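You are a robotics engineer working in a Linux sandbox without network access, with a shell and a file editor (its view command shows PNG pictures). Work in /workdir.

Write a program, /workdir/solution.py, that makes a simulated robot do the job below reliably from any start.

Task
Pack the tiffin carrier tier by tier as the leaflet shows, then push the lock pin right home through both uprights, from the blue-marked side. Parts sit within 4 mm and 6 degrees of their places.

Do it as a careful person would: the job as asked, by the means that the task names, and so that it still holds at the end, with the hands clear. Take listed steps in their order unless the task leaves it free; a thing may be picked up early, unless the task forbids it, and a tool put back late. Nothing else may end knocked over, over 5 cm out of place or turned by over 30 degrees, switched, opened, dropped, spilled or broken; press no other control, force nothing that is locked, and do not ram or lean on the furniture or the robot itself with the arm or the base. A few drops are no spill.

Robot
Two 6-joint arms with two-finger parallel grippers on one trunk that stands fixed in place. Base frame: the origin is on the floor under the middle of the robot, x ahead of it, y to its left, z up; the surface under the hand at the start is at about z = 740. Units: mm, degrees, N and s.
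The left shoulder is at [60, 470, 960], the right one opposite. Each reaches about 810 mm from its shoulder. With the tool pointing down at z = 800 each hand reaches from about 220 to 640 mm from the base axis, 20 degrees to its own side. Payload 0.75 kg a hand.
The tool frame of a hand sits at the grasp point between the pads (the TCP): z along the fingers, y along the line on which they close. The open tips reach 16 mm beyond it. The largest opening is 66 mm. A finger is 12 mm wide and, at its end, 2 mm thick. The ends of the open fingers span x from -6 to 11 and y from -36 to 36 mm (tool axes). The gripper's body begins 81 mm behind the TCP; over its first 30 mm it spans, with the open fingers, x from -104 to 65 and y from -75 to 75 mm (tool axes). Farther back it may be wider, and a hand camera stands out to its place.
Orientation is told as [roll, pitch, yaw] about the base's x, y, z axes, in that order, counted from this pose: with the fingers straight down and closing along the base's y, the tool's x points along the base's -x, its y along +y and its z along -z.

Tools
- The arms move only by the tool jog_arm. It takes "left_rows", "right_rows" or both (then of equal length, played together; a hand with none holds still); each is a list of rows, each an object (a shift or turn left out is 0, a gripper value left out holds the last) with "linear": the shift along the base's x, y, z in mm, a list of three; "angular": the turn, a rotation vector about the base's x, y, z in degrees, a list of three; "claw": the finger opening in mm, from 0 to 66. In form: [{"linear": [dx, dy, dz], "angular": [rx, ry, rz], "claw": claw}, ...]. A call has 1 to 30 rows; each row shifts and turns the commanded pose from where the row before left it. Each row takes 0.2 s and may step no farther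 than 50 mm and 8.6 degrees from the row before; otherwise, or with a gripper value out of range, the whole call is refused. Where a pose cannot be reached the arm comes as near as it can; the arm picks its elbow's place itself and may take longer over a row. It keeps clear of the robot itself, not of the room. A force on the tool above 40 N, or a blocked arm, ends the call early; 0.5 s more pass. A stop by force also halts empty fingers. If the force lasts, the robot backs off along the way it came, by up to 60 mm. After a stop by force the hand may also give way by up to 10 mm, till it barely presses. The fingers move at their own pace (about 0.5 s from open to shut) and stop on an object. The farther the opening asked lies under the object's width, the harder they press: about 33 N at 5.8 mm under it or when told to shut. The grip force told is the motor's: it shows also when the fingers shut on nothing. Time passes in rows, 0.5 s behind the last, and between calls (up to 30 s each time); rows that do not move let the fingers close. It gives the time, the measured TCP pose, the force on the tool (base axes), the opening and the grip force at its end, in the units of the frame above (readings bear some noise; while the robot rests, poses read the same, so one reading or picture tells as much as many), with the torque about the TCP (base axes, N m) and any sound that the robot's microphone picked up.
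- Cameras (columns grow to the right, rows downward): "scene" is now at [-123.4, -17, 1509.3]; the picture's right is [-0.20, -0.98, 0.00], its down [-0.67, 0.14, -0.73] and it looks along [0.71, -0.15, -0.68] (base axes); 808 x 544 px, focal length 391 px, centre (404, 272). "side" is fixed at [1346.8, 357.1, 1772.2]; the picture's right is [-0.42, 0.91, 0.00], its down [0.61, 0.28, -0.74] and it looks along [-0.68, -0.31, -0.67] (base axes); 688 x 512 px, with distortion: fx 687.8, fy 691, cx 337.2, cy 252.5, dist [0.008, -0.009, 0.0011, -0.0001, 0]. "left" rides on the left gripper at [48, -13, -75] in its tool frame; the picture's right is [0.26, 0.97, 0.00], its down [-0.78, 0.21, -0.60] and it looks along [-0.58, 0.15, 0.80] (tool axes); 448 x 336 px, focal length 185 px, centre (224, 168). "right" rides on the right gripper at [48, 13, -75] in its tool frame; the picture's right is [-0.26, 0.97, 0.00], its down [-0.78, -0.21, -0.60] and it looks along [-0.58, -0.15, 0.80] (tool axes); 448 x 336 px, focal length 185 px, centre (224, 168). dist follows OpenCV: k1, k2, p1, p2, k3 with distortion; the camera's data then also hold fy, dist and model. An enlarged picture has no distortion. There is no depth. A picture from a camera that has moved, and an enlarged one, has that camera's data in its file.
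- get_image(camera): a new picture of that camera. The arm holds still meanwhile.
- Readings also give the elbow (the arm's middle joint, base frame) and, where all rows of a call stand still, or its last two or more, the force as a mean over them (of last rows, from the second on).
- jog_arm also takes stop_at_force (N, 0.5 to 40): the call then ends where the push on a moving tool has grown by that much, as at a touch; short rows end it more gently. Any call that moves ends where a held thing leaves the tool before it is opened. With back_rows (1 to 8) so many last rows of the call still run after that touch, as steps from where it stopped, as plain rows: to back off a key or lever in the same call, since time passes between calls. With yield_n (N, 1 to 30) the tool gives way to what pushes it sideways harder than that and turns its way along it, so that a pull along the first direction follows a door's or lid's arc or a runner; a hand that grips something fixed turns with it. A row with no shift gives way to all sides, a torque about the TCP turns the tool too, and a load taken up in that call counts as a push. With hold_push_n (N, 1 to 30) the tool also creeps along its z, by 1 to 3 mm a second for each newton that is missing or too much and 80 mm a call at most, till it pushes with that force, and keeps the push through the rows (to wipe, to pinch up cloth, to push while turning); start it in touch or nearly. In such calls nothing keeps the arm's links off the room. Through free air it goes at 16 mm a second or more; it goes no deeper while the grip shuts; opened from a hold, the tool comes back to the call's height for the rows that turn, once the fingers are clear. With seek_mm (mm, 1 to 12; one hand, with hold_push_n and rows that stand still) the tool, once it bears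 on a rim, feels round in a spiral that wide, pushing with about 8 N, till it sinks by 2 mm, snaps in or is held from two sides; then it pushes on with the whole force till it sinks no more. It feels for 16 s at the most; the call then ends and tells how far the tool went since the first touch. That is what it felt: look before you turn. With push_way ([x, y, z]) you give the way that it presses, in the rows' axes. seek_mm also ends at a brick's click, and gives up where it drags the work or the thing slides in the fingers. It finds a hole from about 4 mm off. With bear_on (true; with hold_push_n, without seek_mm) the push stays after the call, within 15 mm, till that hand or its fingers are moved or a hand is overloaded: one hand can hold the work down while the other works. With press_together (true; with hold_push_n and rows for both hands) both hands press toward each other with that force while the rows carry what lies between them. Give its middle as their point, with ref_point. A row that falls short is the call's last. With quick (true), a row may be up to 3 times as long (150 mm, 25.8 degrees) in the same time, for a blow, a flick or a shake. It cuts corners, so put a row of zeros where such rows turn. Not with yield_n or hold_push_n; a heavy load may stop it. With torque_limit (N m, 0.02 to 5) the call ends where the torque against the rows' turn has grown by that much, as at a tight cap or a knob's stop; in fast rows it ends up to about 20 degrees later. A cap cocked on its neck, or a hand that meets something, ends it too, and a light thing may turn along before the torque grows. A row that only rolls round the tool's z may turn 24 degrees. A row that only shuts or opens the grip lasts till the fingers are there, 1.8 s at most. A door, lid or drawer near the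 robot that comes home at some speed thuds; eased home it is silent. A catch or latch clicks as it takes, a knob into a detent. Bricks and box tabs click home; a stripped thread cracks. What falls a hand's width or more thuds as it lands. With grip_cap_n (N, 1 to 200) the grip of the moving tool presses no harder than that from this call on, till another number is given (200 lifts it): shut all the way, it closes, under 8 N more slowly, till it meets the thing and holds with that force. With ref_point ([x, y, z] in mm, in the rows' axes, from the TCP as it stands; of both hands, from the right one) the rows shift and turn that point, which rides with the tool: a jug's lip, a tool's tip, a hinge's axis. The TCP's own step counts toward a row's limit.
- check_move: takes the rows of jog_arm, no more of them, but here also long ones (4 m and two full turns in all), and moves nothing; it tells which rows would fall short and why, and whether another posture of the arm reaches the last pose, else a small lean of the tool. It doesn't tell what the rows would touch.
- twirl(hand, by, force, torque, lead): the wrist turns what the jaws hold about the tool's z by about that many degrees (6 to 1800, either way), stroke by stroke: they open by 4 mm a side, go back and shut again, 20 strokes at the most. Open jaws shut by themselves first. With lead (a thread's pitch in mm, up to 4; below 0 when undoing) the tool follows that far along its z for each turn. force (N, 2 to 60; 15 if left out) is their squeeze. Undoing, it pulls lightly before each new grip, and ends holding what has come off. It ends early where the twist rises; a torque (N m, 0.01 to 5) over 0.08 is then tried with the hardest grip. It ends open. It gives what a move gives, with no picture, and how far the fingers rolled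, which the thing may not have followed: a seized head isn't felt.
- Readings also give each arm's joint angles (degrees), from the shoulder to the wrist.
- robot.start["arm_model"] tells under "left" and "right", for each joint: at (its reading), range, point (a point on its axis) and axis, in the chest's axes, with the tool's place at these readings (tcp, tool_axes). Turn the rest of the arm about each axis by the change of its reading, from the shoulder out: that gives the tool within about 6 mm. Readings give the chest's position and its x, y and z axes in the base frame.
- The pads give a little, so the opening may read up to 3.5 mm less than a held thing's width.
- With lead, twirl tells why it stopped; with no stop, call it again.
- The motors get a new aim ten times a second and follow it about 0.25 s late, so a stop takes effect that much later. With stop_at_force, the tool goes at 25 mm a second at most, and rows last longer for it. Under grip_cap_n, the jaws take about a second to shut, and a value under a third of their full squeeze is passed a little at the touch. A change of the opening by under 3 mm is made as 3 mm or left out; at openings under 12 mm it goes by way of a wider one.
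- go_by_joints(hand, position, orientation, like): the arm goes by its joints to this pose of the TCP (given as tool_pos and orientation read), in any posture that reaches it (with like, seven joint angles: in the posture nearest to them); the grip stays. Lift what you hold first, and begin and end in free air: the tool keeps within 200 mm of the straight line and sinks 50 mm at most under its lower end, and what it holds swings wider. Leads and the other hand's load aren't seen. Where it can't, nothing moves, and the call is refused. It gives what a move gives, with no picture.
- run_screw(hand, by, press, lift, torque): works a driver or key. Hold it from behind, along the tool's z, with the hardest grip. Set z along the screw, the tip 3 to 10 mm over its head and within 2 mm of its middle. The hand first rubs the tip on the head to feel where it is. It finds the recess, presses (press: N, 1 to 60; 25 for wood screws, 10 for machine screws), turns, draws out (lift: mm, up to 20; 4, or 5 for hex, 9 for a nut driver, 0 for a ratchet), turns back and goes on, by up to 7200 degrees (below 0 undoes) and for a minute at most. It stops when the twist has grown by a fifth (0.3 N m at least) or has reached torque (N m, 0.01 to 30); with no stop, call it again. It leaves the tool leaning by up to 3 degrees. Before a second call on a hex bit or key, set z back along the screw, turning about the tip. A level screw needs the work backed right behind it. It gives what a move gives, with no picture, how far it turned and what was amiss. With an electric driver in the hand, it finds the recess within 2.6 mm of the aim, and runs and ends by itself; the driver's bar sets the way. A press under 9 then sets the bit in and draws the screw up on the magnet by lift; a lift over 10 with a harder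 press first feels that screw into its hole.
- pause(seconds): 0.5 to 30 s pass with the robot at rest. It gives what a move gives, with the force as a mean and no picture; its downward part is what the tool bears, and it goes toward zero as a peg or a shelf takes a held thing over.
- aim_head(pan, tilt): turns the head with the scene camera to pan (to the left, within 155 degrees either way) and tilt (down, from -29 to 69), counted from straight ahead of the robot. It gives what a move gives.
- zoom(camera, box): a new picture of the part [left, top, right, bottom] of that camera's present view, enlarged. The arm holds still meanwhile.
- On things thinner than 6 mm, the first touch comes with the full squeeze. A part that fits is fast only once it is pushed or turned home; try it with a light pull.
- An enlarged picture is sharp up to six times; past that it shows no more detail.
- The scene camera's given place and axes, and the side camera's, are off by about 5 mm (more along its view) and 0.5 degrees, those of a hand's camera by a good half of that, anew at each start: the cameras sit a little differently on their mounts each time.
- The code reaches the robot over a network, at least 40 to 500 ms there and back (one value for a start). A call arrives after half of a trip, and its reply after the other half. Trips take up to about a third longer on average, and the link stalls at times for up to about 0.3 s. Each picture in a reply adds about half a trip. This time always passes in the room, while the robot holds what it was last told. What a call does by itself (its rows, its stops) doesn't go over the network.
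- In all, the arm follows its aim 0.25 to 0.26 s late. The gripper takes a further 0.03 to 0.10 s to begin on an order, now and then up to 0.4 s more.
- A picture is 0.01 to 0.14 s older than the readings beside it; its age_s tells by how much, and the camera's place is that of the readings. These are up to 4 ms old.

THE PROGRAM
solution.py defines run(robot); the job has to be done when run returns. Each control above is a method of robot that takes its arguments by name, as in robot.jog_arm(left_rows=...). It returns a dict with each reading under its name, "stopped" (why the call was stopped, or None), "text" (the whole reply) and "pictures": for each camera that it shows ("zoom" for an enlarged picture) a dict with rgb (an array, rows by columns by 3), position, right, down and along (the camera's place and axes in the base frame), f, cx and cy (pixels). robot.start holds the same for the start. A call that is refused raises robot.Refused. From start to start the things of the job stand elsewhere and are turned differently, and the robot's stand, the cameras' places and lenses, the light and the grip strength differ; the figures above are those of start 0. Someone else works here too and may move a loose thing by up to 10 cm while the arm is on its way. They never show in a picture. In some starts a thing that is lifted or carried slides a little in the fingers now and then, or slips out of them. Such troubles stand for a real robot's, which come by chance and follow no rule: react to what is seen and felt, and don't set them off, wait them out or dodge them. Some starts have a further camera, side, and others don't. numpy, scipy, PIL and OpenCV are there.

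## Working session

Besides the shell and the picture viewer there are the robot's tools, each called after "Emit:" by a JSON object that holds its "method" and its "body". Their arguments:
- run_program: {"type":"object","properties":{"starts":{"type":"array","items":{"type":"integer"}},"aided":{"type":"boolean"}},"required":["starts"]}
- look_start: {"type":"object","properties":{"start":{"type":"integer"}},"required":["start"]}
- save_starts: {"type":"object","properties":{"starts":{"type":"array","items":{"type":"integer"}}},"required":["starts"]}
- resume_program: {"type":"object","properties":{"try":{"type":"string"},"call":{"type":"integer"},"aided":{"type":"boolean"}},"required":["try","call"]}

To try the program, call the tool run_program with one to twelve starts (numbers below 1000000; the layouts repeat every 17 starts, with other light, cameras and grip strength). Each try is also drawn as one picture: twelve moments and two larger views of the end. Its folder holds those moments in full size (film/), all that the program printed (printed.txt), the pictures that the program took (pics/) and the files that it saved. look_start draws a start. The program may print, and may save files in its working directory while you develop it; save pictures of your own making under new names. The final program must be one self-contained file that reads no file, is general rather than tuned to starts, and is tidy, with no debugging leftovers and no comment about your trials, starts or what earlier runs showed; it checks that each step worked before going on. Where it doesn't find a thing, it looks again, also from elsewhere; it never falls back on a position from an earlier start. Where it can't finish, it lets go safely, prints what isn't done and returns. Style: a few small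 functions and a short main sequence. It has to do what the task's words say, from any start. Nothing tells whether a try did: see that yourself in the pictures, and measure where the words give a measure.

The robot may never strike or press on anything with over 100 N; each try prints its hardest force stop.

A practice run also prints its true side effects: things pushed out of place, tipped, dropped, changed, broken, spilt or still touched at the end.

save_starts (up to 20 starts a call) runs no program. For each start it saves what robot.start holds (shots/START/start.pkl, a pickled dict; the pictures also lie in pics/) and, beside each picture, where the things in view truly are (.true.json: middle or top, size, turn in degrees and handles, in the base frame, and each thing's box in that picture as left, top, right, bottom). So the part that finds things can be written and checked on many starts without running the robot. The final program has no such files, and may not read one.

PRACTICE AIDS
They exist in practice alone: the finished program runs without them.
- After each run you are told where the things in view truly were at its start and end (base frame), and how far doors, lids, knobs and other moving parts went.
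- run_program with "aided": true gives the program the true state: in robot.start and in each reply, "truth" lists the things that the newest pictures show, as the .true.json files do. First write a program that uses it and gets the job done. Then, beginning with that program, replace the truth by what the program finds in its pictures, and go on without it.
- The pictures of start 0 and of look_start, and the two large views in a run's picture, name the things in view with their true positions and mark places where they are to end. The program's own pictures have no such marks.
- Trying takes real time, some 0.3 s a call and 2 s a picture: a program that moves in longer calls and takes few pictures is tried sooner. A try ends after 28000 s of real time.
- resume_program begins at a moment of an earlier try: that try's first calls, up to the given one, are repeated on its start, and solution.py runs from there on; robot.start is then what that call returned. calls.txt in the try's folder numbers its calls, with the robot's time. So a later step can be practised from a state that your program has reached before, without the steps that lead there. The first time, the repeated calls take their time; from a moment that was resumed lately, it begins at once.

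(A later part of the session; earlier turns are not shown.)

```bash
cd /workdir && cat src/a_geometry.py
```

```text
"""Pack the tiffin carrier tier by tier and lock it with its pin.

Parts are found by colour and measured by fitting their edges in the pictures.
One Kalman filter holds their poses together with the errors of the arms and
cameras, so every close look also corrects the reach. Units: mm and degrees.
"""
from collections import namedtuple
from functools import lru_cache
from itertools import product

import cv2
import numpy as np
from numpy.lib.stride_tricks import sliding_window_view
from numpy.linalg import inv, norm, solve
from scipy.spatial import ConvexHull
from scipy.spatial.transform import Rotation

TABLE, TRUNK_X, FALLEN_LEAN = 740.0, 60.0, 55.0
DOWN = np.diag([-1.0, 1.0, -1.0, 1.0])


class Trouble(Exception):
    """A step did not work out, but may after a new look."""


class Stuck(Exception):
    """The job cannot be finished."""


# ---------------------------------------------------------------------- poses

def poses(twists):
    """4x4 poses from rows of a shift and a rotation vector."""
    twists = np.asarray(twists, float)
    out = np.zeros(twists.shape[:-1] + (4, 4))
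    spin = Rotation.from_rotvec(np.radians(twists[..., 3:]).reshape(-1, 3))
    out[..., :3, :3] = spin.as_matrix().reshape(out[..., :3, :3].shape)
    out[..., :3, 3] = twists[..., :3]
    out[..., 3, 3] = 1
    return out


def pose(x=0, y=0, z=0, rx=0, ry=0, rz=0):
    out = np.eye(4)
    out[:3, :3] = cv2.Rodrigues(np.radians([float(rx), float(ry), float(rz)]))[0]
    out[:3, 3] = x, y, z
    return out


def twist(start, end):
    """The shift and rotation vector from one pose to another, in the axes of the first."""
    step = inv(start) @ end
    return np.r_[step[:3, 3], np.degrees(Rotation.from_matrix(step[:3, :3]).as_rotvec())]


def apply(frames, points):
    return points @ np.swapaxes(frames[..., :3, :3], -1, -2) + frames[..., None, :3, 3]


def position(frame):
    return frame[:3, 3]


def apart(frames, other):
    """The level distance between poses."""
    return norm(frames[..., :2, 3] - other[:2, 3], axis=-1)


def heading(frames):
    return np.degrees(np.arctan2(frames[..., 1, 0], frames[..., 0, 0]))


def lean(frame):
    return np.degrees(np.arccos(np.clip(frame[2, 2], -1, 1)))


def level(frame, z):
    """The pose set upright at that height."""
    return pose(*position(frame)[:2], z, rz=heading(frame))


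def slid_to(frame, eye, z):
    """The pose moved along the line of sight from that eye, to that height."""
    ray = position(frame) - position(eye)
    return pose(*ray * (z - frame[2, 3]) / ray[2]) @ frame


def between(start, end, step):
    """Poses on the straight way, about step mm apart, without the start."""
    way = twist(start, end)
    count = int(max(norm(way[:3]) / step, 3 * norm(way[3:]) / step)) + 1
    return start @ poses(np.linspace(0, 1, count + 1)[1:, None] * way)


def circle(radius, z, count):
    angle = np.arange(count) * 2 * np.pi / count
    return np.c_[radius * np.cos(angle), radius * np.sin(angle), np.full(count, z)]


# --------------------------------------------------------------------- shapes

class Shape:
    """Edge samples to look for in pictures, and convex blocks that hide things and take up room."""

    def __init__(self):
        self.samples, self.blocks = [], []

    def line(self, start, end, count, radius=0):
        """A straight edge or, with a radius, the two outlines of a cylinder about it."""
        way = np.subtract(end, start)
        for share, side in product((np.arange(count) + 0.5) / count, {radius, -radius}):
            self.samples.append(np.r_[start + share * way, way / norm(way), side])

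    def ring(self, radius, z, count, bead=0):
        """A round edge or, with a bead, the outer outline of a tube of that radius along it."""
        self.samples += [(x, y, z, -y / radius, x / radius, 0, bead) for x, y, _ in circle(radius, z, count)]

    def cuboid(self, xs, ys, zs):
        self.blocks.append(list(product(xs, ys, zs)))

    def drum(self, *rims):
        self.blocks.append(np.vstack([circle(radius, z, 20) for radius, z in rims]))

    def wall(self, inner, outer, zs):
        piece = np.array(list(product((inner + 0.3, outer - 0.4), (-7, 7), zs)))
        self.blocks += [apply(pose(rz=angle), piece) for angle in range(0, 360, 12)]

    def finish(self, placed=np.eye(4)):
        samples = np.array(self.samples).reshape(-1, 7)
        self.points = apply(placed, samples[:, :3])
        self.tangents = samples[:, 3:6] @ placed[:3, :3].T
        self.radii = samples[:, 6:]
        self.blocks = [apply(placed, np.array(block, float)) for block in self.blocks]
        faces = [np.unique(ConvexHull(block).equations.round(4), axis=0) for block in self.blocks]
        self.faces = np.vstack(faces).astype(np.float32)
        self.first_faces = np.cumsum([0] + [len(f) for f in faces[:-1]])
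        self.corners = np.vstack(self.blocks)
        self.size, self.radius = norm(self.corners, axis=1).max(), norm(self.corners[:, :2], axis=1).max()
        return self

    def edges(self, eye):
        """The edge samples as they lie for an eye at that place."""
        sight = eye - self.points
        sight -= self.tangents * (sight * self.tangents).sum(1, keepdims=True)
        distance = norm(sight, axis=1, keepdims=True)
        sight, sine = sight / distance, np.clip(self.radii / distance, -1, 1)
        return self.points + self.radii * (np.cross(self.tangents, sight) * np.sqrt(1 - sine ** 2) + sight * sine)

    def resting(self, angle):
        """The pose in which the shape lies on the origin when tipped so far about x."""
        _, y, z = apply(pose(rx=angle), self.corners).T
        return pose(0, -(y.min() + y.max()) / 2, -z.min(), rx=angle)

    def heights(self, points):
        return points.astype(np.float32) @ self.faces[:, :3].T + self.faces[:, 3]

    def distance(self, points):
        """The least distance of the points from the blocks, negative inside."""
        if not len(points):
            return np.inf
        return np.maximum.reduceat(self.heights(points), self.first_faces, 1).min()

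    def hides(self, points, eye):
        near, far = self.heights(points) + 0.35, self.heights(eye) + 0.35
        with np.errstate(all='ignore'):
            crossing = near / (near - far)
        enter = np.maximum.reduceat(np.where(near > 0, np.where(far > 0, 2, crossing), 0), self.first_faces, 1)
        leave = np.minimum.reduceat(np.where((far > 0) & (near <= 0), crossing, 1), self.first_faces, 1)
        return (enter < leave).any(1)


UPRIGHT_X, UPRIGHT_TOP, HOLE_Z = 69.0, 179.0, 164.2
TIER_HEIGHT, FLOOR_Z, BOX_KNOB_Y = 48.0, 6.0, 25.8
PIN_HEAD, PIN_TIP = 13.0, 169.0
FINGER_X, FINGER_Z = 2.5, 16.4


def frame_shape():
    """The blue upright stands on the +x side."""
    shape = Shape()
    for radius, z in ((64, 3.7), (61, 8.5), (57.8, 8.5), (57, 3.7)):
        shape.ring(radius, z, 48)
    shape.drum((64, 0), (64, 3.7))
    shape.wall(57.8, 61, (3, 8.5))
    for end, side in product((1, -1), (1, -1)):
        faces = (end * (UPRIGHT_X - 1.5), end * (UPRIGHT_X + 1.5))
        outline = ((side * 9, 0), (side * 9, 171.5), (side * 4.2, UPRIGHT_TOP), (0, UPRIGHT_TOP))
        for x in faces:
            shape.line((x, side * 9, 10), (x, side * 9, 171), 28)
            shape.line((x, *outline[1]), (x, *outline[2]), 4)
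            shape.line((x, *outline[2]), (x, *outline[3]), 2)
            shape.line((x, side * 4.25, HOLE_Z - 4.25), (x, side * 4.25, HOLE_Z + 4.25), 4)
            shape.line((x, -4.25, HOLE_Z + side * 4.25), (x, 4.25, HOLE_Z + side * 4.25), 4)
        shape.blocks.append([(x, y, z) for x in faces for y, z in outline + ((-side, 0),)])
    return shape.finish()


def tier_shape(dividers):
    """The forks and the first divider lie along x."""
    shape = Shape()
    for radius, z, count in ((60, TIER_HEIGHT, 72), (57.9, TIER_HEIGHT, 72), (60, 4.8, 48), (57, FLOOR_Z, 48)):
        shape.ring(radius, z, count)
    shape.line((0, 0, 5), (0, 0, TIER_HEIGHT), 8, radius=60)
    shape.drum((55, 0), (58, FLOOR_Z))
    shape.wall(57.9, 60, (4.8, TIER_HEIGHT))
    for angle in dividers:
        for side in (0.8, -0.8):
            shape.line(*apply(pose(rz=angle), np.array([(-56, side, 20), (56, side, 20)])), 20)
        shape.blocks.append(apply(pose(rz=angle), np.array(list(product((-57, 57), (-0.8, 0.8), (0, 20))))))
    for end, side in product((1, -1), (1, -1)):
        for y in (side * 10.2, side * 13.8):
            shape.line((end * 60, y, 38), (end * 76, y, 38), 5)
            shape.line((end * 60, y, 26), (end * 76, y, 26), 3)
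            shape.line((end * 76, y, 26), (end * 76, y, 38), 3)
        shape.cuboid((end * 59, end * 76), (side * 10.2, side * 13.8), (26, 38))
    return shape.finish()


def with_knob(shape, foot, bulge, top):
    """Add a knob with these three rims, each a radius and a height."""
    for rim in (foot, bulge, top):
        shape.ring(*rim, int(bulge[0] * 2))
    shape.line((0, 0, foot[1]), (0, 0, bulge[1]), 5, radius=(foot[0] + bulge[0]) / 2)
    shape.drum(foot, bulge, top)
    return shape.finish()


def box_shape():
    """The knob stands on the z axis and the round side faces +y."""
    shape = Shape()
    angle = np.radians(np.linspace(3, 177, 13))
    outline = np.c_[55 * np.cos(angle), 55 * np.sin(angle) - BOX_KNOB_Y]
    foot = outline * (0.963, 0.925) + (0, 0.2)
    for corners, z, share in ((outline, 21, 4), (outline, 17.8, 2), (outline, 3.5, 1), (foot, 0, 2)):
        for i in range(len(corners)):
            shape.line((*corners[i - 1], z), (*corners[i], z), share if i else 8 * share)
    for corner in outline[[0, -1]]:
        shape.line((*corner, 4), (*corner, 18), 3)
    shape.blocks.append([(*corner, z) for corners, z in ((outline, 21), (outline, 3.5), (foot, 0)) for corner in corners])
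    return with_knob(shape, (6.45, 21), (7.4, 31.7), (6, 34))


def pot_shape():
    shape = Shape()
    for radius, z, count in ((20.9, 20.9, 48), (21, 17.9, 32), (20.8, 3.3, 12), (19, 0, 28)):
        shape.ring(radius, z, count)
    shape.line((0, 0, 4), (0, 0, 18), 6, radius=20.9)
    shape.drum((19, 0), (20.8, 3.3), (21, 20.9))
    return with_knob(shape, (6.45, 20.9), (7.45, 31.8), (6, 34))


def lid_shape():
    shape = Shape()
    shape.ring(60, 6, 96, bead=0.8)
    shape.drum((54, 0), (60.6, 5.3), (60.3, 6.6))
    return with_knob(shape, (11.7, 7), (13.2, 23), (11.9, 26))


def pin_shape():
    """The middle of the head is the origin and the tip lies on the +x side."""
    shape = Shape()
    shape.line((0, 0, PIN_HEAD), (0, 0, PIN_TIP - 6), 40, radius=2.9)
    shape.line((0, 0, 3 - PIN_HEAD), (0, 0, PIN_HEAD - 3), 10, radius=12)
    for radius, z, count in ((9, -PIN_HEAD, 24), (9, PIN_HEAD, 24), (1, PIN_TIP, 8)):
        shape.ring(radius, z, count)
    shape.drum((9, -PIN_HEAD), (12, 3 - PIN_HEAD), (12, PIN_HEAD - 3), (9, PIN_HEAD))
    shape.drum((2.9, PIN_HEAD), (2.9, PIN_TIP - 6), (1, PIN_TIP))
    return shape.finish(pose(ry=90))


@lru_cache(maxsize=None)
def hand_shape(opening, fingers_only=False):
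    """The gripper in its tool frame; the edge samples outline the fingertips for its own camera."""
    shape = Shape()
    for side in (1, -1):
        front, back = (np.array([x, side * opening / 2, FINGER_Z]) for x in (5.25, -5.25))
        shape.line(front, front + (5.3, side * 15.1, -30), 16)
        shape.line(back, back + (-10.5, side * 2.8, -30), 16)
        shape.line(front, back, 5)
        sections = ((5.5, FINGER_Z, (0, 2)), (28.5, -48, (4, 27)), (28.5, -58, (5, 27)), (20, -74, (5, 27)))
        shape.blocks.append([(end * x, side * (opening / 2 + y), z)
                             for x, z, ys in sections for y in ys for end in (1, -1)])
    if not fingers_only:
        shape.cuboid((-24, 24), (-75, 75), (-101, -73))
        shape.cuboid((20, 63), (-24, 24), (-98, -72))
        shape.cuboid((-113, -25), (-23, 23), (-140, -88))
        shape.cuboid((-40, 34), (-40, 40), (-235, -96))
    return shape.finish(pose(x=FINGER_X))


@lru_cache(maxsize=None)
def forearm_shape():
    shape = Shape()
    shape.cuboid((-40, 340), (-48, 48), (-48, 48))
    return shape.finish()


# ---------------------------------------------------------------------- parts

# A grip is a tool pose in the part's frame, the width that the fingers close on, and how awkward it is.
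Grip = namedtuple('Grip', 'tool width cost')


def grip_at(point, roll, tilt, depth):
    """The tool pose that has the point between its pads, so far up from the fingertips."""
    return pose(*point, rz=roll) @ pose(ry=tilt) @ DOWN @ pose(-FINGER_X, 0, depth - FINGER_Z)


def knob_grips(z, width):
    return [Grip(grip_at((0, 0, z), roll, tilt, 7.3 - abs(tilt) / 18), width, (tilt / 20) ** 2)
            for roll in range(0, 360, 15) for tilt in (0, 12, -12, 24, -24, 35, -35, 42, -42, 47, -47, -51)]


def wall_grips():
    return [Grip(pose(rz=side + aside) @ grip_at((59, 0, 36), roll, tilt, 11), 2, (tilt / 10) ** 2 + (aside / 30) ** 2)
            for side, aside, roll, tilt in product((90, -90), range(-40, 41, 10), (90, -90), (0, 10, -10, 20, -20))]


def upright_grips():
    return [Grip(grip_at((x, 0, 156), roll, tilt, 8 + abs(tilt) / 5), 3, (tilt / 20) ** 2)
            for x, roll, tilt in product((UPRIGHT_X, -UPRIGHT_X), (90, -90), range(-45, 46, 15))]


def pin_grips():
    return [Grip(grip_at((-3, 0, 0), roll, tilt, 3.3 - abs(tilt) / 15), 24, (tilt / 15) ** 2 + (roll > 0))
            for roll, tilt in product((0, 180), range(-30, 31, 10))]


def fallen_pot_grips():
    return [Grip(grip_at((0, 0, 11), roll + askew, tilt, 7), 42, abs(askew) / 15)
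            for roll, askew, tilt in product((90, -90), (0, 15, -15), range(-165, 181, 15))]


def fallen_box_grips():
    """Across lid and bottom from the round side or the straight one, and across both sides from below."""
    spots = [(pose(0, -BOX_KNOB_Y, 10.5, rz=angle) @ pose(y=46, rx=-90), 21) for angle in (0, 25, -25)]
    spots += [(pose(x, 11 - BOX_KNOB_Y, 10.5, rx=90), 21) for x in (20, -20)] + [(pose(0, 3, 6, rx=180), 50)]
    return [Grip(spot @ pose(rx=askew) @ grip_at((0, 0, 0), roll, tilt, 7), width, (tilt / 20) ** 2 + abs(askew) / 5)
            for (spot, width), askew, roll, tilt in product(spots, (0, 12, -12), (0, 180), (0, 20, -20))]


# Colours are logarithms relative to the table's: brightness, red over green, blue over green.
# The blob is the radius and the height of the coloured patch. A part looks the same again after the turn.
# Freedom tells which of its three shifts and three turns matter. Falls are the angles that it may lie at after a drop.
Kind = namedtuple('Kind', 'name count shape colour blob turn freedom grips falls fallen_grips', defaults=[(), []])
PALE, STEEL = (0.3, -0.15, 0.3), (0.25, -0.17, 0.35)
COLOUR_SLACK = {PALE: (0.25, 0.09, 0.12), STEEL: (0.35, 0.11, 0.11)}
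ANY, ROUND, FLAT = np.ones(6), np.array([1, 1, 1, 1, 1, 0.01]), np.array([1, 1, 0.01, 0.01, 0.01, 1])
FRAME = Kind('frame', 1, frame_shape(), STEEL, (58, 4), 180, ANY, upright_grips())
GREEN = Kind('green tier', 1, tier_shape([0]), (-0.38, -0.68, 0.04), (62, 36), 180, ANY, wall_grips())
YELLOW = GREEN._replace(name='yellow tier', shape=tier_shape([0, 90]), colour=(-0.25, 0.02, -0.65))
RED = GREEN._replace(name='red tier', colour=(-0.75, 0.73, 0.18))
LID = Kind('lid', 1, lid_shape(), PALE, (58, 14), 1, ROUND, knob_grips(17, 26))
RICE = Kind('rice box', 2, box_shape(), PALE, (30, 26), 360, ANY, knob_grips(29, 15),
            (90, -90, 145, -150), fallen_box_grips())
CURRY = RICE._replace(name='curry box', colour=(-0.31, 0.29, -0.49))
POT = Kind('chutney pot', 4, pot_shape(), (-0.46, -0.48, -0.42), (21, 26), 1, ROUND, knob_grips(29, 15),
           (90, 140, 180), fallen_pot_grips())
PIN = Kind('lock pin', 1, pin_shape(), (-0.48, -0.66, 0.84), (13, 21), 360, np.roll(ROUND, -2), pin_grips())
TIERS = (GREEN, YELLOW, RED)
KINDS = (FRAME, GREEN, YELLOW, RED, LID, CURRY, RICE, POT, PIN)
```

```bash
cd /workdir && cat src/b_vision.py
```

```text
# --------------------------------------------------------------------- vision

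Fit = namedtuple('Fit', 'pose score count weight pull')
CHANNELS = np.float32([[1 / 3, 1 / 3, 1 / 3], [0.9, -0.9, 0], [0.45, 0.45, -0.9]]).T
RANDOM = np.random.default_rng(0)
SWEEP_CELL = 4.0
FAIR_FIT, GOOD_FIT, SURE_FIT = 0.46, 0.56, 0.68


def camera_pose(data):
    left, _, right = np.linalg.svd(np.c_[data['right'], data['down'], data['along']])
    out = pose(*data['position'])
    out[:3, :3] = left @ right
    return out


class Picture:
    """A picture with its contrast-normalised gradients. Points are given in the camera's frame."""

    def __init__(self, data):
        self.rgb = np.asarray(data['rgb'], np.float32)
        self.focal, self.centre = data['f'], np.array([data['cx'], data['cy']])
        self.size = np.array(self.rgb.shape[1::-1])
        image = cv2.GaussianBlur(self.rgb, (0, 0), 1.0) @ CHANNELS
        level = 8 * (cv2.GaussianBlur(image[..., 0], (0, 0), 5) + 0.3 * image[..., 0].mean() + 1)[..., None]
        self.gradient = cv2.Sobel(image, -1, 1, 0) / level, cv2.Sobel(image, -1, 0, 1) / level
        self.pyramid = []

    def project(self, points):
        return points[..., :2] / np.maximum(points[..., 2:], 1) * self.focal + self.centre

    def sample(self, image, points):
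        """An image of this picture's size, read where the points show; zero outside."""
        return cv2.remap(image, (self.project(points) - 0.5).astype(np.float32), None, cv2.INTER_LINEAR)

    def outline(self, shape, frame):
        image = np.zeros(self.rgb.shape[:2], np.uint8)
        for block in shape.blocks:
            pixels = np.clip(self.project(apply(frame, block)), -9000, 9000).astype(np.int32)
            cv2.fillConvexPoly(image, cv2.convexHull(pixels), 1)
        return image

    def across(self, frame, points, tangents):
        """The pixels of edge samples and the edge normals there."""
        pixels = self.project(apply(frame, points))
        along = self.project(apply(frame, points + 0.1 * tangents)) - pixels
        return pixels, along[..., ::-1] * (-1, 1) / (norm(along, axis=-1, keepdims=True) + 1e-9)

    def edge_map(self, level):
        """Edge evidence in eight directions, at the size halved so many times."""
        if not self.pyramid:
            angles = np.arange(8, dtype=np.float32) * np.pi / 8
            slopes = np.dstack([norm(self.gradient[0] * np.cos(a) + self.gradient[1] * np.sin(a), axis=2)
                                for a in angles])
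            top = slopes.max(2, keepdims=True)
            sharp = np.maximum(top - 0.9 * cv2.GaussianBlur(top, (0, 0), 2)[..., None], 0)
            evidence = (slopes / (top + 1e-6)) ** 8 * sharp ** 2 / (sharp ** 2 + 0.008 ** 2)
            for _ in range(5):
                near, far = (cv2.GaussianBlur(evidence, (0, 0), blur) for blur in (1.2, 4))
                self.pyramid.append(near - 0.6 * far)
                evidence = cv2.pyrDown(evidence)
        return self.pyramid[level]

    def evidence(self, pixels, normals, level, reach=0):
        """How well a set of samples lies on edges; with a reach, for each shift by up to so many cells."""
        edges = self.edge_map(level)
        column, row = np.moveaxis(np.clip(pixels / 2 ** level, 0, np.array(edges.shape[1::-1]) - 1).astype(int), -1, 0)
        direction = np.round(np.arctan2(normals[..., 1], normals[..., 0]) * 8 / np.pi).astype(int) % 8
        if not reach:
            return edges[row, column, direction].mean(-1)
        padded = np.pad(np.moveaxis(edges, 2, 0), ((0, 0), (reach, reach), (reach, reach)))
        return sliding_window_view(padded, (2 * reach + 1,) * 2, (1, 2))[direction, row, column].mean(-3)

    def nearest_edges(self, pixels, normals, reach):
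        """How far along each normal an edge lies, and how well it agrees (0 to 1)."""
        steps = np.arange(-int(2.5 * reach + 2), int(2.5 * reach + 2) + 1)
        slope = 0
        for aside in (-2, 0, 2):
            row = pixels + aside * normals[:, ::-1] * (1, -1) - 0.5
            grid = (row[:, None] + steps[:, None] * normals[:, None]).astype(np.float32)
            for gradient, part in zip(self.gradient, normals.T):
                slope = slope + cv2.remap(gradient, grid, None, cv2.INTER_LINEAR) * part[:, None, None] / 3
        slope = norm(slope, axis=2)
        before, here, after = slope[:, :-2], slope[:, 1:-1], slope[:, 2:]
        offset = steps[1:-1] + np.clip(0.5 * (before - after) / (before - 2 * here + after - 1e-9), -0.5, 0.5)
        weight = (here >= before) * (here > after) * here ** 2 / (here ** 2 + 0.02 ** 2)
        weight *= np.exp(-0.5 * (offset / reach) ** 2)
        best = np.arange(len(pixels)), weight.argmax(1)
        return offset[best], weight[best]


def visible(picture, shape, frame, blockers):
    """The samples of a shape that show in the picture; blockers are pairs of shape and pose."""
    points = shape.edges(position(inv(frame)))
    seen = apply(frame, points)
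    pixels = picture.project(seen)
    shown = np.flatnonzero((seen[:, 2] > 15) & (pixels > 3).all(1) & (pixels < picture.size - 3).all(1))
    for blocker, place in blockers:
        rays = seen[shown] / norm(seen[shown], axis=1, keepdims=True)
        if (norm(np.cross(rays, position(place)), axis=1) < blocker.size).any():
            shown = shown[~blocker.hides(apply(inv(place), seen[shown]), position(inv(place)))]
    return points[shown], shape.tangents[shown]


def search(picture, points, tangents, start, spread):
    """Cross-entropy search, coarse to fine, for the pose at which the samples lie on edges."""
    root = np.linalg.cholesky(spread)
    some = RANDOM.permutation(len(points))[:160]
    points, tangents = points[some], tangents[some]
    moved = picture.project(apply(start @ poses(root.T), points)) - picture.project(apply(start, points))
    coarsest = int(np.clip(np.log2(np.sqrt((moved ** 2).sum((0, 2)).mean()) / 3.5), 0, 4))
    mean, cov = np.zeros(6), np.eye(6)
    for level in np.repeat(np.arange(coarsest, -1, -1), 3):
        normals = picture.across(start @ pose(*root @ mean), points, tangents)[1]
        tries = RANDOM.multivariate_normal(mean, cov, 600)
        score = picture.evidence(picture.project(apply(start @ poses(tries @ root.T), points)), normals, level)
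        best = tries[np.argsort(0.005 * abs(score.max()) * (tries ** 2).sum(1) - score)[:30]]
        mean, cov = best.mean(0), 1.6 * np.cov(best.T) + 0.05 * cov
    return start @ pose(*root @ mean)


def sweep(picture, kind, camera, place, rest, blockers):
    """The likeliest poses of a part that rests so within 30 mm of a place: three level ones, then five tilted ones."""
    shape, resting, middle = kind.shape, kind.shape.resting(rest), apply(inv(camera), place[None])[0]
    level = int(np.clip(np.log2(SWEEP_CELL * picture.focal / middle[2]), 0, 4))
    cell = 2 ** level * middle[2] / picture.focal
    reach, step = int(30 / cell) + 1, min(8, np.degrees(9 / shape.size))
    tilts = poses([(0, 0, 0, x * step, y * step, 0) for x, y in product(range(-3, 4), repeat=2) if x * x + y * y < 11])
    votes, frames = [], []
    for angle in np.arange(0, 360 if rest else kind.turn, np.degrees(9 / shape.radius)):
        start = inv(camera) @ pose(*place, rz=angle) @ resting
        points, tangents = visible(picture, shape, start, blockers + [(shape, start)])
        some = RANDOM.permutation(len(points))[:120]
        if len(some) >= 25:
            maps = picture.evidence(*picture.across(start @ tilts, points[some], tangents[some]), level, reach)
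            for tilt, shifts in zip(tilts, maps):
                row, column = np.unravel_index(shifts.argmax(), shifts.shape)
                shifted = camera @ pose(cell * (column - reach), cell * (row - reach)) @ start @ tilt
                votes.append(shifts.max())
                frames.append(slid_to(shifted, camera, place[2] + resting[2, 3]))
    ranked = [frames[i] for i in np.argsort(votes)[::-1]]
    return (distinct((frame for frame in ranked if lean(frame) < 1), 3, shape)
            + distinct((frame for frame in ranked if lean(frame) > 1), 5, shape))


def distinct(frames, count, shape):
    """So many of the first poses that put the shape in clearly different places."""
    chosen = []
    for frame in frames:
        if all(norm(apply(frame - other, shape.corners), axis=1).max() > 0.3 * shape.size for other in chosen):
            chosen.append(frame)
        if len(chosen) == count:
            break
    return chosen


def spin(picture, points, tangents, start, reach):
    """The pose turned about its own z, within reach, so that most samples lie on edges."""
    frames = start @ poses(np.arange(-reach, reach, 0.7)[:, None] * np.eye(6)[5])
    return frames[picture.evidence(*picture.across(frames, points, tangents), 1).argmax()]


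def refine(picture, points, tangents, frame, start, spread):
    """Gauss-Newton steps on the distances to the nearest edges. The worst confirmed shift or turn weighs in the score."""
    for reach in (3, 2.5, 2, 1.5, 1.5, 1.5):
        pixels, normals = picture.across(frame, points, tangents)
        offset, weight = picture.nearest_edges(pixels, normals, reach)
        nudged = picture.project(apply(frame @ poses(0.01 * np.eye(6)), points))
        slope = ((nudged - pixels) * normals).sum(2) / 0.01
        scale = picture.focal / apply(frame, points)[:, 2]
        trust = weight * min(0.2, 30 / len(points)) / (0.5 ** 2 + (0.15 * scale) ** 2)
        score = (weight.mean() + min(np.average(weight, weights=row ** 2 + 1e-3) for row in slope)) / 2
        fit = Fit(frame, score, len(points), slope * trust @ slope.T, slope * trust @ offset)
        frame = frame @ pose(*solve(fit.weight + inv(spread), fit.pull - solve(spread, twist(start, frame))))
    return fit


def fit_floor(frame):
    """The spread that is left in the best of fits: most along the line of sight, where only size tells."""
    sight = np.r_[0.01 * position(inv(frame)), 0, 0, 0]
    return np.diag(np.square(np.repeat((0.25, 0.15), 3))) + np.outer(sight, sight)


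def fit_shape(picture, shape, start, spread, blockers, solid=True):
    """The best of the fits from the expected pose, from a search around it and from a sweep of the heading."""
    def samples(frame):
        return visible(picture, shape, frame, blockers + [(shape, frame)] * solid)

    def better(fit, frame):
        shown = samples(frame)
        other = refine(picture, *shown, frame, start, spread) if len(shown[0]) >= 25 else fit
        return other if other.score > fit.score else fit

    best = better(Fit(start, 0, 0, None, None), start)
    if best.count and (best.score < SURE_FIT or np.trace(spread - fit_floor(start)) > 12):
        best = better(best, search(picture, *samples(start), start, spread))
    if best.count and spread[5, 5] > 9 and len(samples(best.pose)[0]):
        best = better(best, spin(picture, *samples(best.pose), best.pose, 3 * np.sqrt(spread[5, 5])))
    return best


class TableView:
    """A picture as the table would look from straight above, with the outlines of some known parts."""

    PITCH = 3.0
    GRID = np.dstack(np.meshgrid(np.arange(190, 961, PITCH), np.arange(-690, 691, PITCH), indexing='ij'))

    def __init__(self, picture, camera, parts):
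        self.picture, self.camera = picture, camera
        self.outlines = {part: picture.outline(part.shape, inv(camera) @ part.pose()) for part in parts}
        colours = self.sample(picture.rgb, 0)[(abs(self.GRID - (490, 0)) < (200, 500)).all(2)]
        colours = np.log(colours[colours.any(1)] + 8)
        warm_first = np.argsort(colours[:, 2] - colours[:, 0])
        self.wood = np.median(colours[warm_first[len(colours) // 7:len(colours) // 2]], axis=0)

    def sample(self, image, height):
        points = np.dstack([self.GRID, np.full(self.GRID.shape[:2], TABLE + height)])
        return self.picture.sample(image, apply(inv(self.camera), points))

    def covered(self, parts, height=0, margin=9):
        image = sum((self.outlines.get(part, 0) for part in parts), np.zeros(self.picture.rgb.shape[:2], np.uint8))
        return cv2.dilate(self.sample(image, height), np.ones((2 * int(margin / self.PITCH) + 1,) * 2)) > 0

    def colours(self, height):
        red, green, blue = np.moveaxis(np.log(self.sample(self.picture.rgb, height) + 8) - self.wood, 2, 0)
        return np.dstack([(red + green + blue) / 3, red - green, blue - green])

    def coloured(self, kind, raised):
        """Points on patches of the kind's colour."""
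        height, slack = kind.blob[1] + raised, COLOUR_SLACK.get(kind.colour, (0.6, 0.2, 0.25))
        like = np.exp(-0.5 * (((self.colours(height) - kind.colour) / slack) ** 2).sum(2))
        return self.blobs(like, kind.blob[0], height)

    def strange(self, kind, earlier):
        """Points on patches of any colour that stand out from their surroundings and from an earlier view."""
        now = self.colours(kind.blob[1])
        around = cv2.medianBlur(np.uint8(np.clip(50 * now + 150, 0, 255)), 41) / 50 - 3
        stands_out, changed = (np.minimum(norm((now - other) * (1, 2, 2), axis=2) / 0.6, 1) ** 2
                               for other in (around, earlier.colours(kind.blob[1])))
        return self.blobs(stands_out * changed, *kind.blob)

    def blobs(self, like, radius, height):
        """The middles of patches of about that radius outside the known parts, the likeliest first."""
        like = like * ~self.covered(self.outlines, height, margin=3)
        near, far = (cv2.GaussianBlur(like, (0, 0), share * radius / self.PITCH) for share in (0.7, 1.3))
        score = near - far
        peaks = (score == cv2.dilate(score, np.ones((7, 7)))) & (score > 0.015) & (self.GRID[..., 0] < 800)
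        for place in self.GRID[peaks][np.argsort(-score[peaks])]:
            for _ in range(3):
                weight = (like > 0.3) * (norm(self.GRID - place, axis=2) < 1.5 * radius) + 1e-9 * near
                place = np.average(self.GRID, axis=(0, 1), weights=weight)
            yield np.r_[place, TABLE + height]

    def tones(self):
        """Brightness, red over green and blue over red on the table's plane."""
        light, red, blue = np.moveaxis(cv2.medianBlur(self.colours(0).astype(np.float32), 3), 2, 0)
        return light, red, blue - red

    def cells(self, points):
        index = np.round((points[..., :2] - self.GRID[0, 0]) / self.PITCH).astype(int)
        return tuple(np.moveaxis(np.clip(index, 0, np.array(self.GRID.shape[:2]) - 1), -1, 0))

    def room(self, lifted, points):
        """For each grid point, how far the bare table reaches around it, without the lifted parts and up to the points."""
        light, red, cool = self.tones()
        bare = (light > -0.85) & (abs(red) < 0.25) & (cool > -0.43) & (cool < 0.32 + 0.3 * np.maximum(light, 0))
        bare &= cv2.morphologyEx(light, cv2.MORPH_GRADIENT, np.ones((3, 3))) < 0.3
        bare = cv2.medianBlur((bare | self.covered(lifted)).astype(np.uint8), 3)
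        taken = np.zeros_like(bare)
        taken[self.cells(points)] = taken[[0, -1]] = taken[:, [0, -1]] = 1
        bare[cv2.dilate(taken, np.ones((5, 5))) > 0] = 0
        return cv2.distanceTransform(bare, cv2.DIST_L2, 5) * self.PITCH

    def basket(self):
        """Points on a box around the teal cloth, big enough for the basket that it lies in."""
        _, red, blue = np.moveaxis(self.colours(70), 2, 0)
        teal = cv2.morphologyEx(np.uint8((red < -0.55) & (blue > 0.25)), cv2.MORPH_OPEN, np.ones((9, 9)))
        cloth = self.GRID[(teal > 0) & ~self.covered(self.outlines, 70)]
        if len(cloth) < 400:
            return np.zeros((0, 3))
        low, high = np.percentile(cloth, (1, 99), axis=0) + [(-60, -45), (60, 45)]
        return np.array(list(product(*np.linspace(low, high, 16).T, TABLE + np.array([40, 75, 110]))))

    def leaflet(self):
        """Points on a wall along the foot of the tall white things at the back."""
        light, _, cool = self.tones()
        white = np.uint8((light > -0.2) & (cool > 0.28) & (self.GRID[..., 0] > 640) & ~self.covered(self.outlines))
        for operation, size in ((cv2.MORPH_CLOSE, (3, 31)), (cv2.MORPH_OPEN, (15, 15))):
            white = cv2.morphologyEx(white, operation, np.ones(size))
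        labels = cv2.connectedComponents(white)[1]
        tall = (np.isin(labels, labels[-30:]) & (labels > 0)).astype(np.uint8)
        foot = self.GRID[tall > cv2.erode(tall, np.ones((3, 3)))][::4]
        return np.array([(*place, TABLE + z) for place in foot for z in range(20, 261, 30)]).reshape(-1, 3)


# ----------------------------------------------------------------- estimation

class Belief:
    """A Kalman filter over small corrections, six numbers to a key."""

    def __init__(self):
        self.slots, self.mean, self.cov = {}, np.zeros(0), np.zeros((0, 0))

    def __getitem__(self, key):
        return self.mean[self.slots[key]]

    def reset(self, key, spread):
        if key not in self.slots:
            self.slots[key] = slice(len(self.mean), len(self.mean) + 6)
            self.mean, self.cov = np.pad(self.mean, (0, 6)), np.pad(self.cov, (0, 6))
        self.drift(key, spread, keep=0)

    def drift(self, key, spread, keep=1.0):
        slot = self.slots[key]
        self.mean[slot] *= keep
        self.cov[slot] *= keep
        self.cov[:, slot] *= keep
        self.cov[slot, slot] += np.diag(np.square(spread))

    def slope(self, predict, keys):
        """How the predicted pose changes with each number of the state."""
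        middle, slope = predict(), np.zeros((6, len(self.mean)))
        for key in set(keys):
            for i in range(self.slots[key].start, self.slots[key].stop):
                self.mean[i] += 0.01
                slope[:, i] = twist(middle, predict()) / 0.01
                self.mean[i] -= 0.01
        return slope

    def spread(self, predict, keys):
        slope = self.slope(predict, keys)
        return slope @ self.cov @ slope.T

    def update(self, predict, keys, fit):
        """Take in a fit of the predicted pose."""
        damping = inv(np.eye(6) + fit.weight @ fit_floor(fit.pose))
        weight, pull = damping @ fit.weight, damping @ fit.pull
        prior = self.mean.copy()
        for _ in range(2):
            slope = self.slope(predict, keys)
            gain = self.cov @ slope.T @ inv(np.eye(6) + weight @ slope @ self.cov @ slope.T)
            miss = slope @ (self.mean - prior) - twist(fit.pose, predict())
            self.mean = prior + gain @ (weight @ miss + pull)
        self.cov = self.cov - gain @ weight @ slope @ self.cov
        self.cov = (self.cov + self.cov.T) / 2


class Part:
    """A part that lies loose (no holder), is in a hand, or is packed on another part."""

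    def __init__(self, kind, belief):
        self.kind, self.shape, self.belief = kind, kind.shape, belief
        self.holder, self.anchor, self.known = None, np.eye(4), False
        self.fallen, self.held_width, self.moves = False, 0, 0

    def set(self, frame, spread, holder=None):
        self.holder, self.known = holder, True
        self.anchor = inv(holder.pose()) @ frame if holder else frame
        self.belief.reset(self, spread * self.kind.freedom)
        if not holder:
            self.fallen = bool(self.kind.falls and lean(frame) > FALLEN_LEAN)

    def foot(self):
        """The point under the part's origin at the height of its lowest corner."""
        return np.r_[position(self.pose())[:2], apply(self.pose(), self.shape.corners)[:, 2].min()]

    def lose(self):
        self.holder, self.known = None, False

    def loosen(self, shift, turn):
        self.belief.drift(self, np.repeat((shift, turn), 3) * self.freedom())

    def root(self):
        """The part that this one is packed into in the end, or itself."""
        return self.holder.root() if isinstance(self.holder, Part) else self

    def freedom(self):
        """A frame that stands flat on the table stays so, with all that is packed into it."""
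        root = self.root()
        return self.kind.freedom * (FLAT if root.kind is FRAME and not root.holder and lean(root.pose()) < 2 else ANY)

    def pose(self):
        frame = self.anchor @ pose(*self.belief[self])
        return self.holder.pose() @ frame if self.holder else frame

    def keys(self):
        return [self] + (self.holder.keys() if self.holder else [])
```

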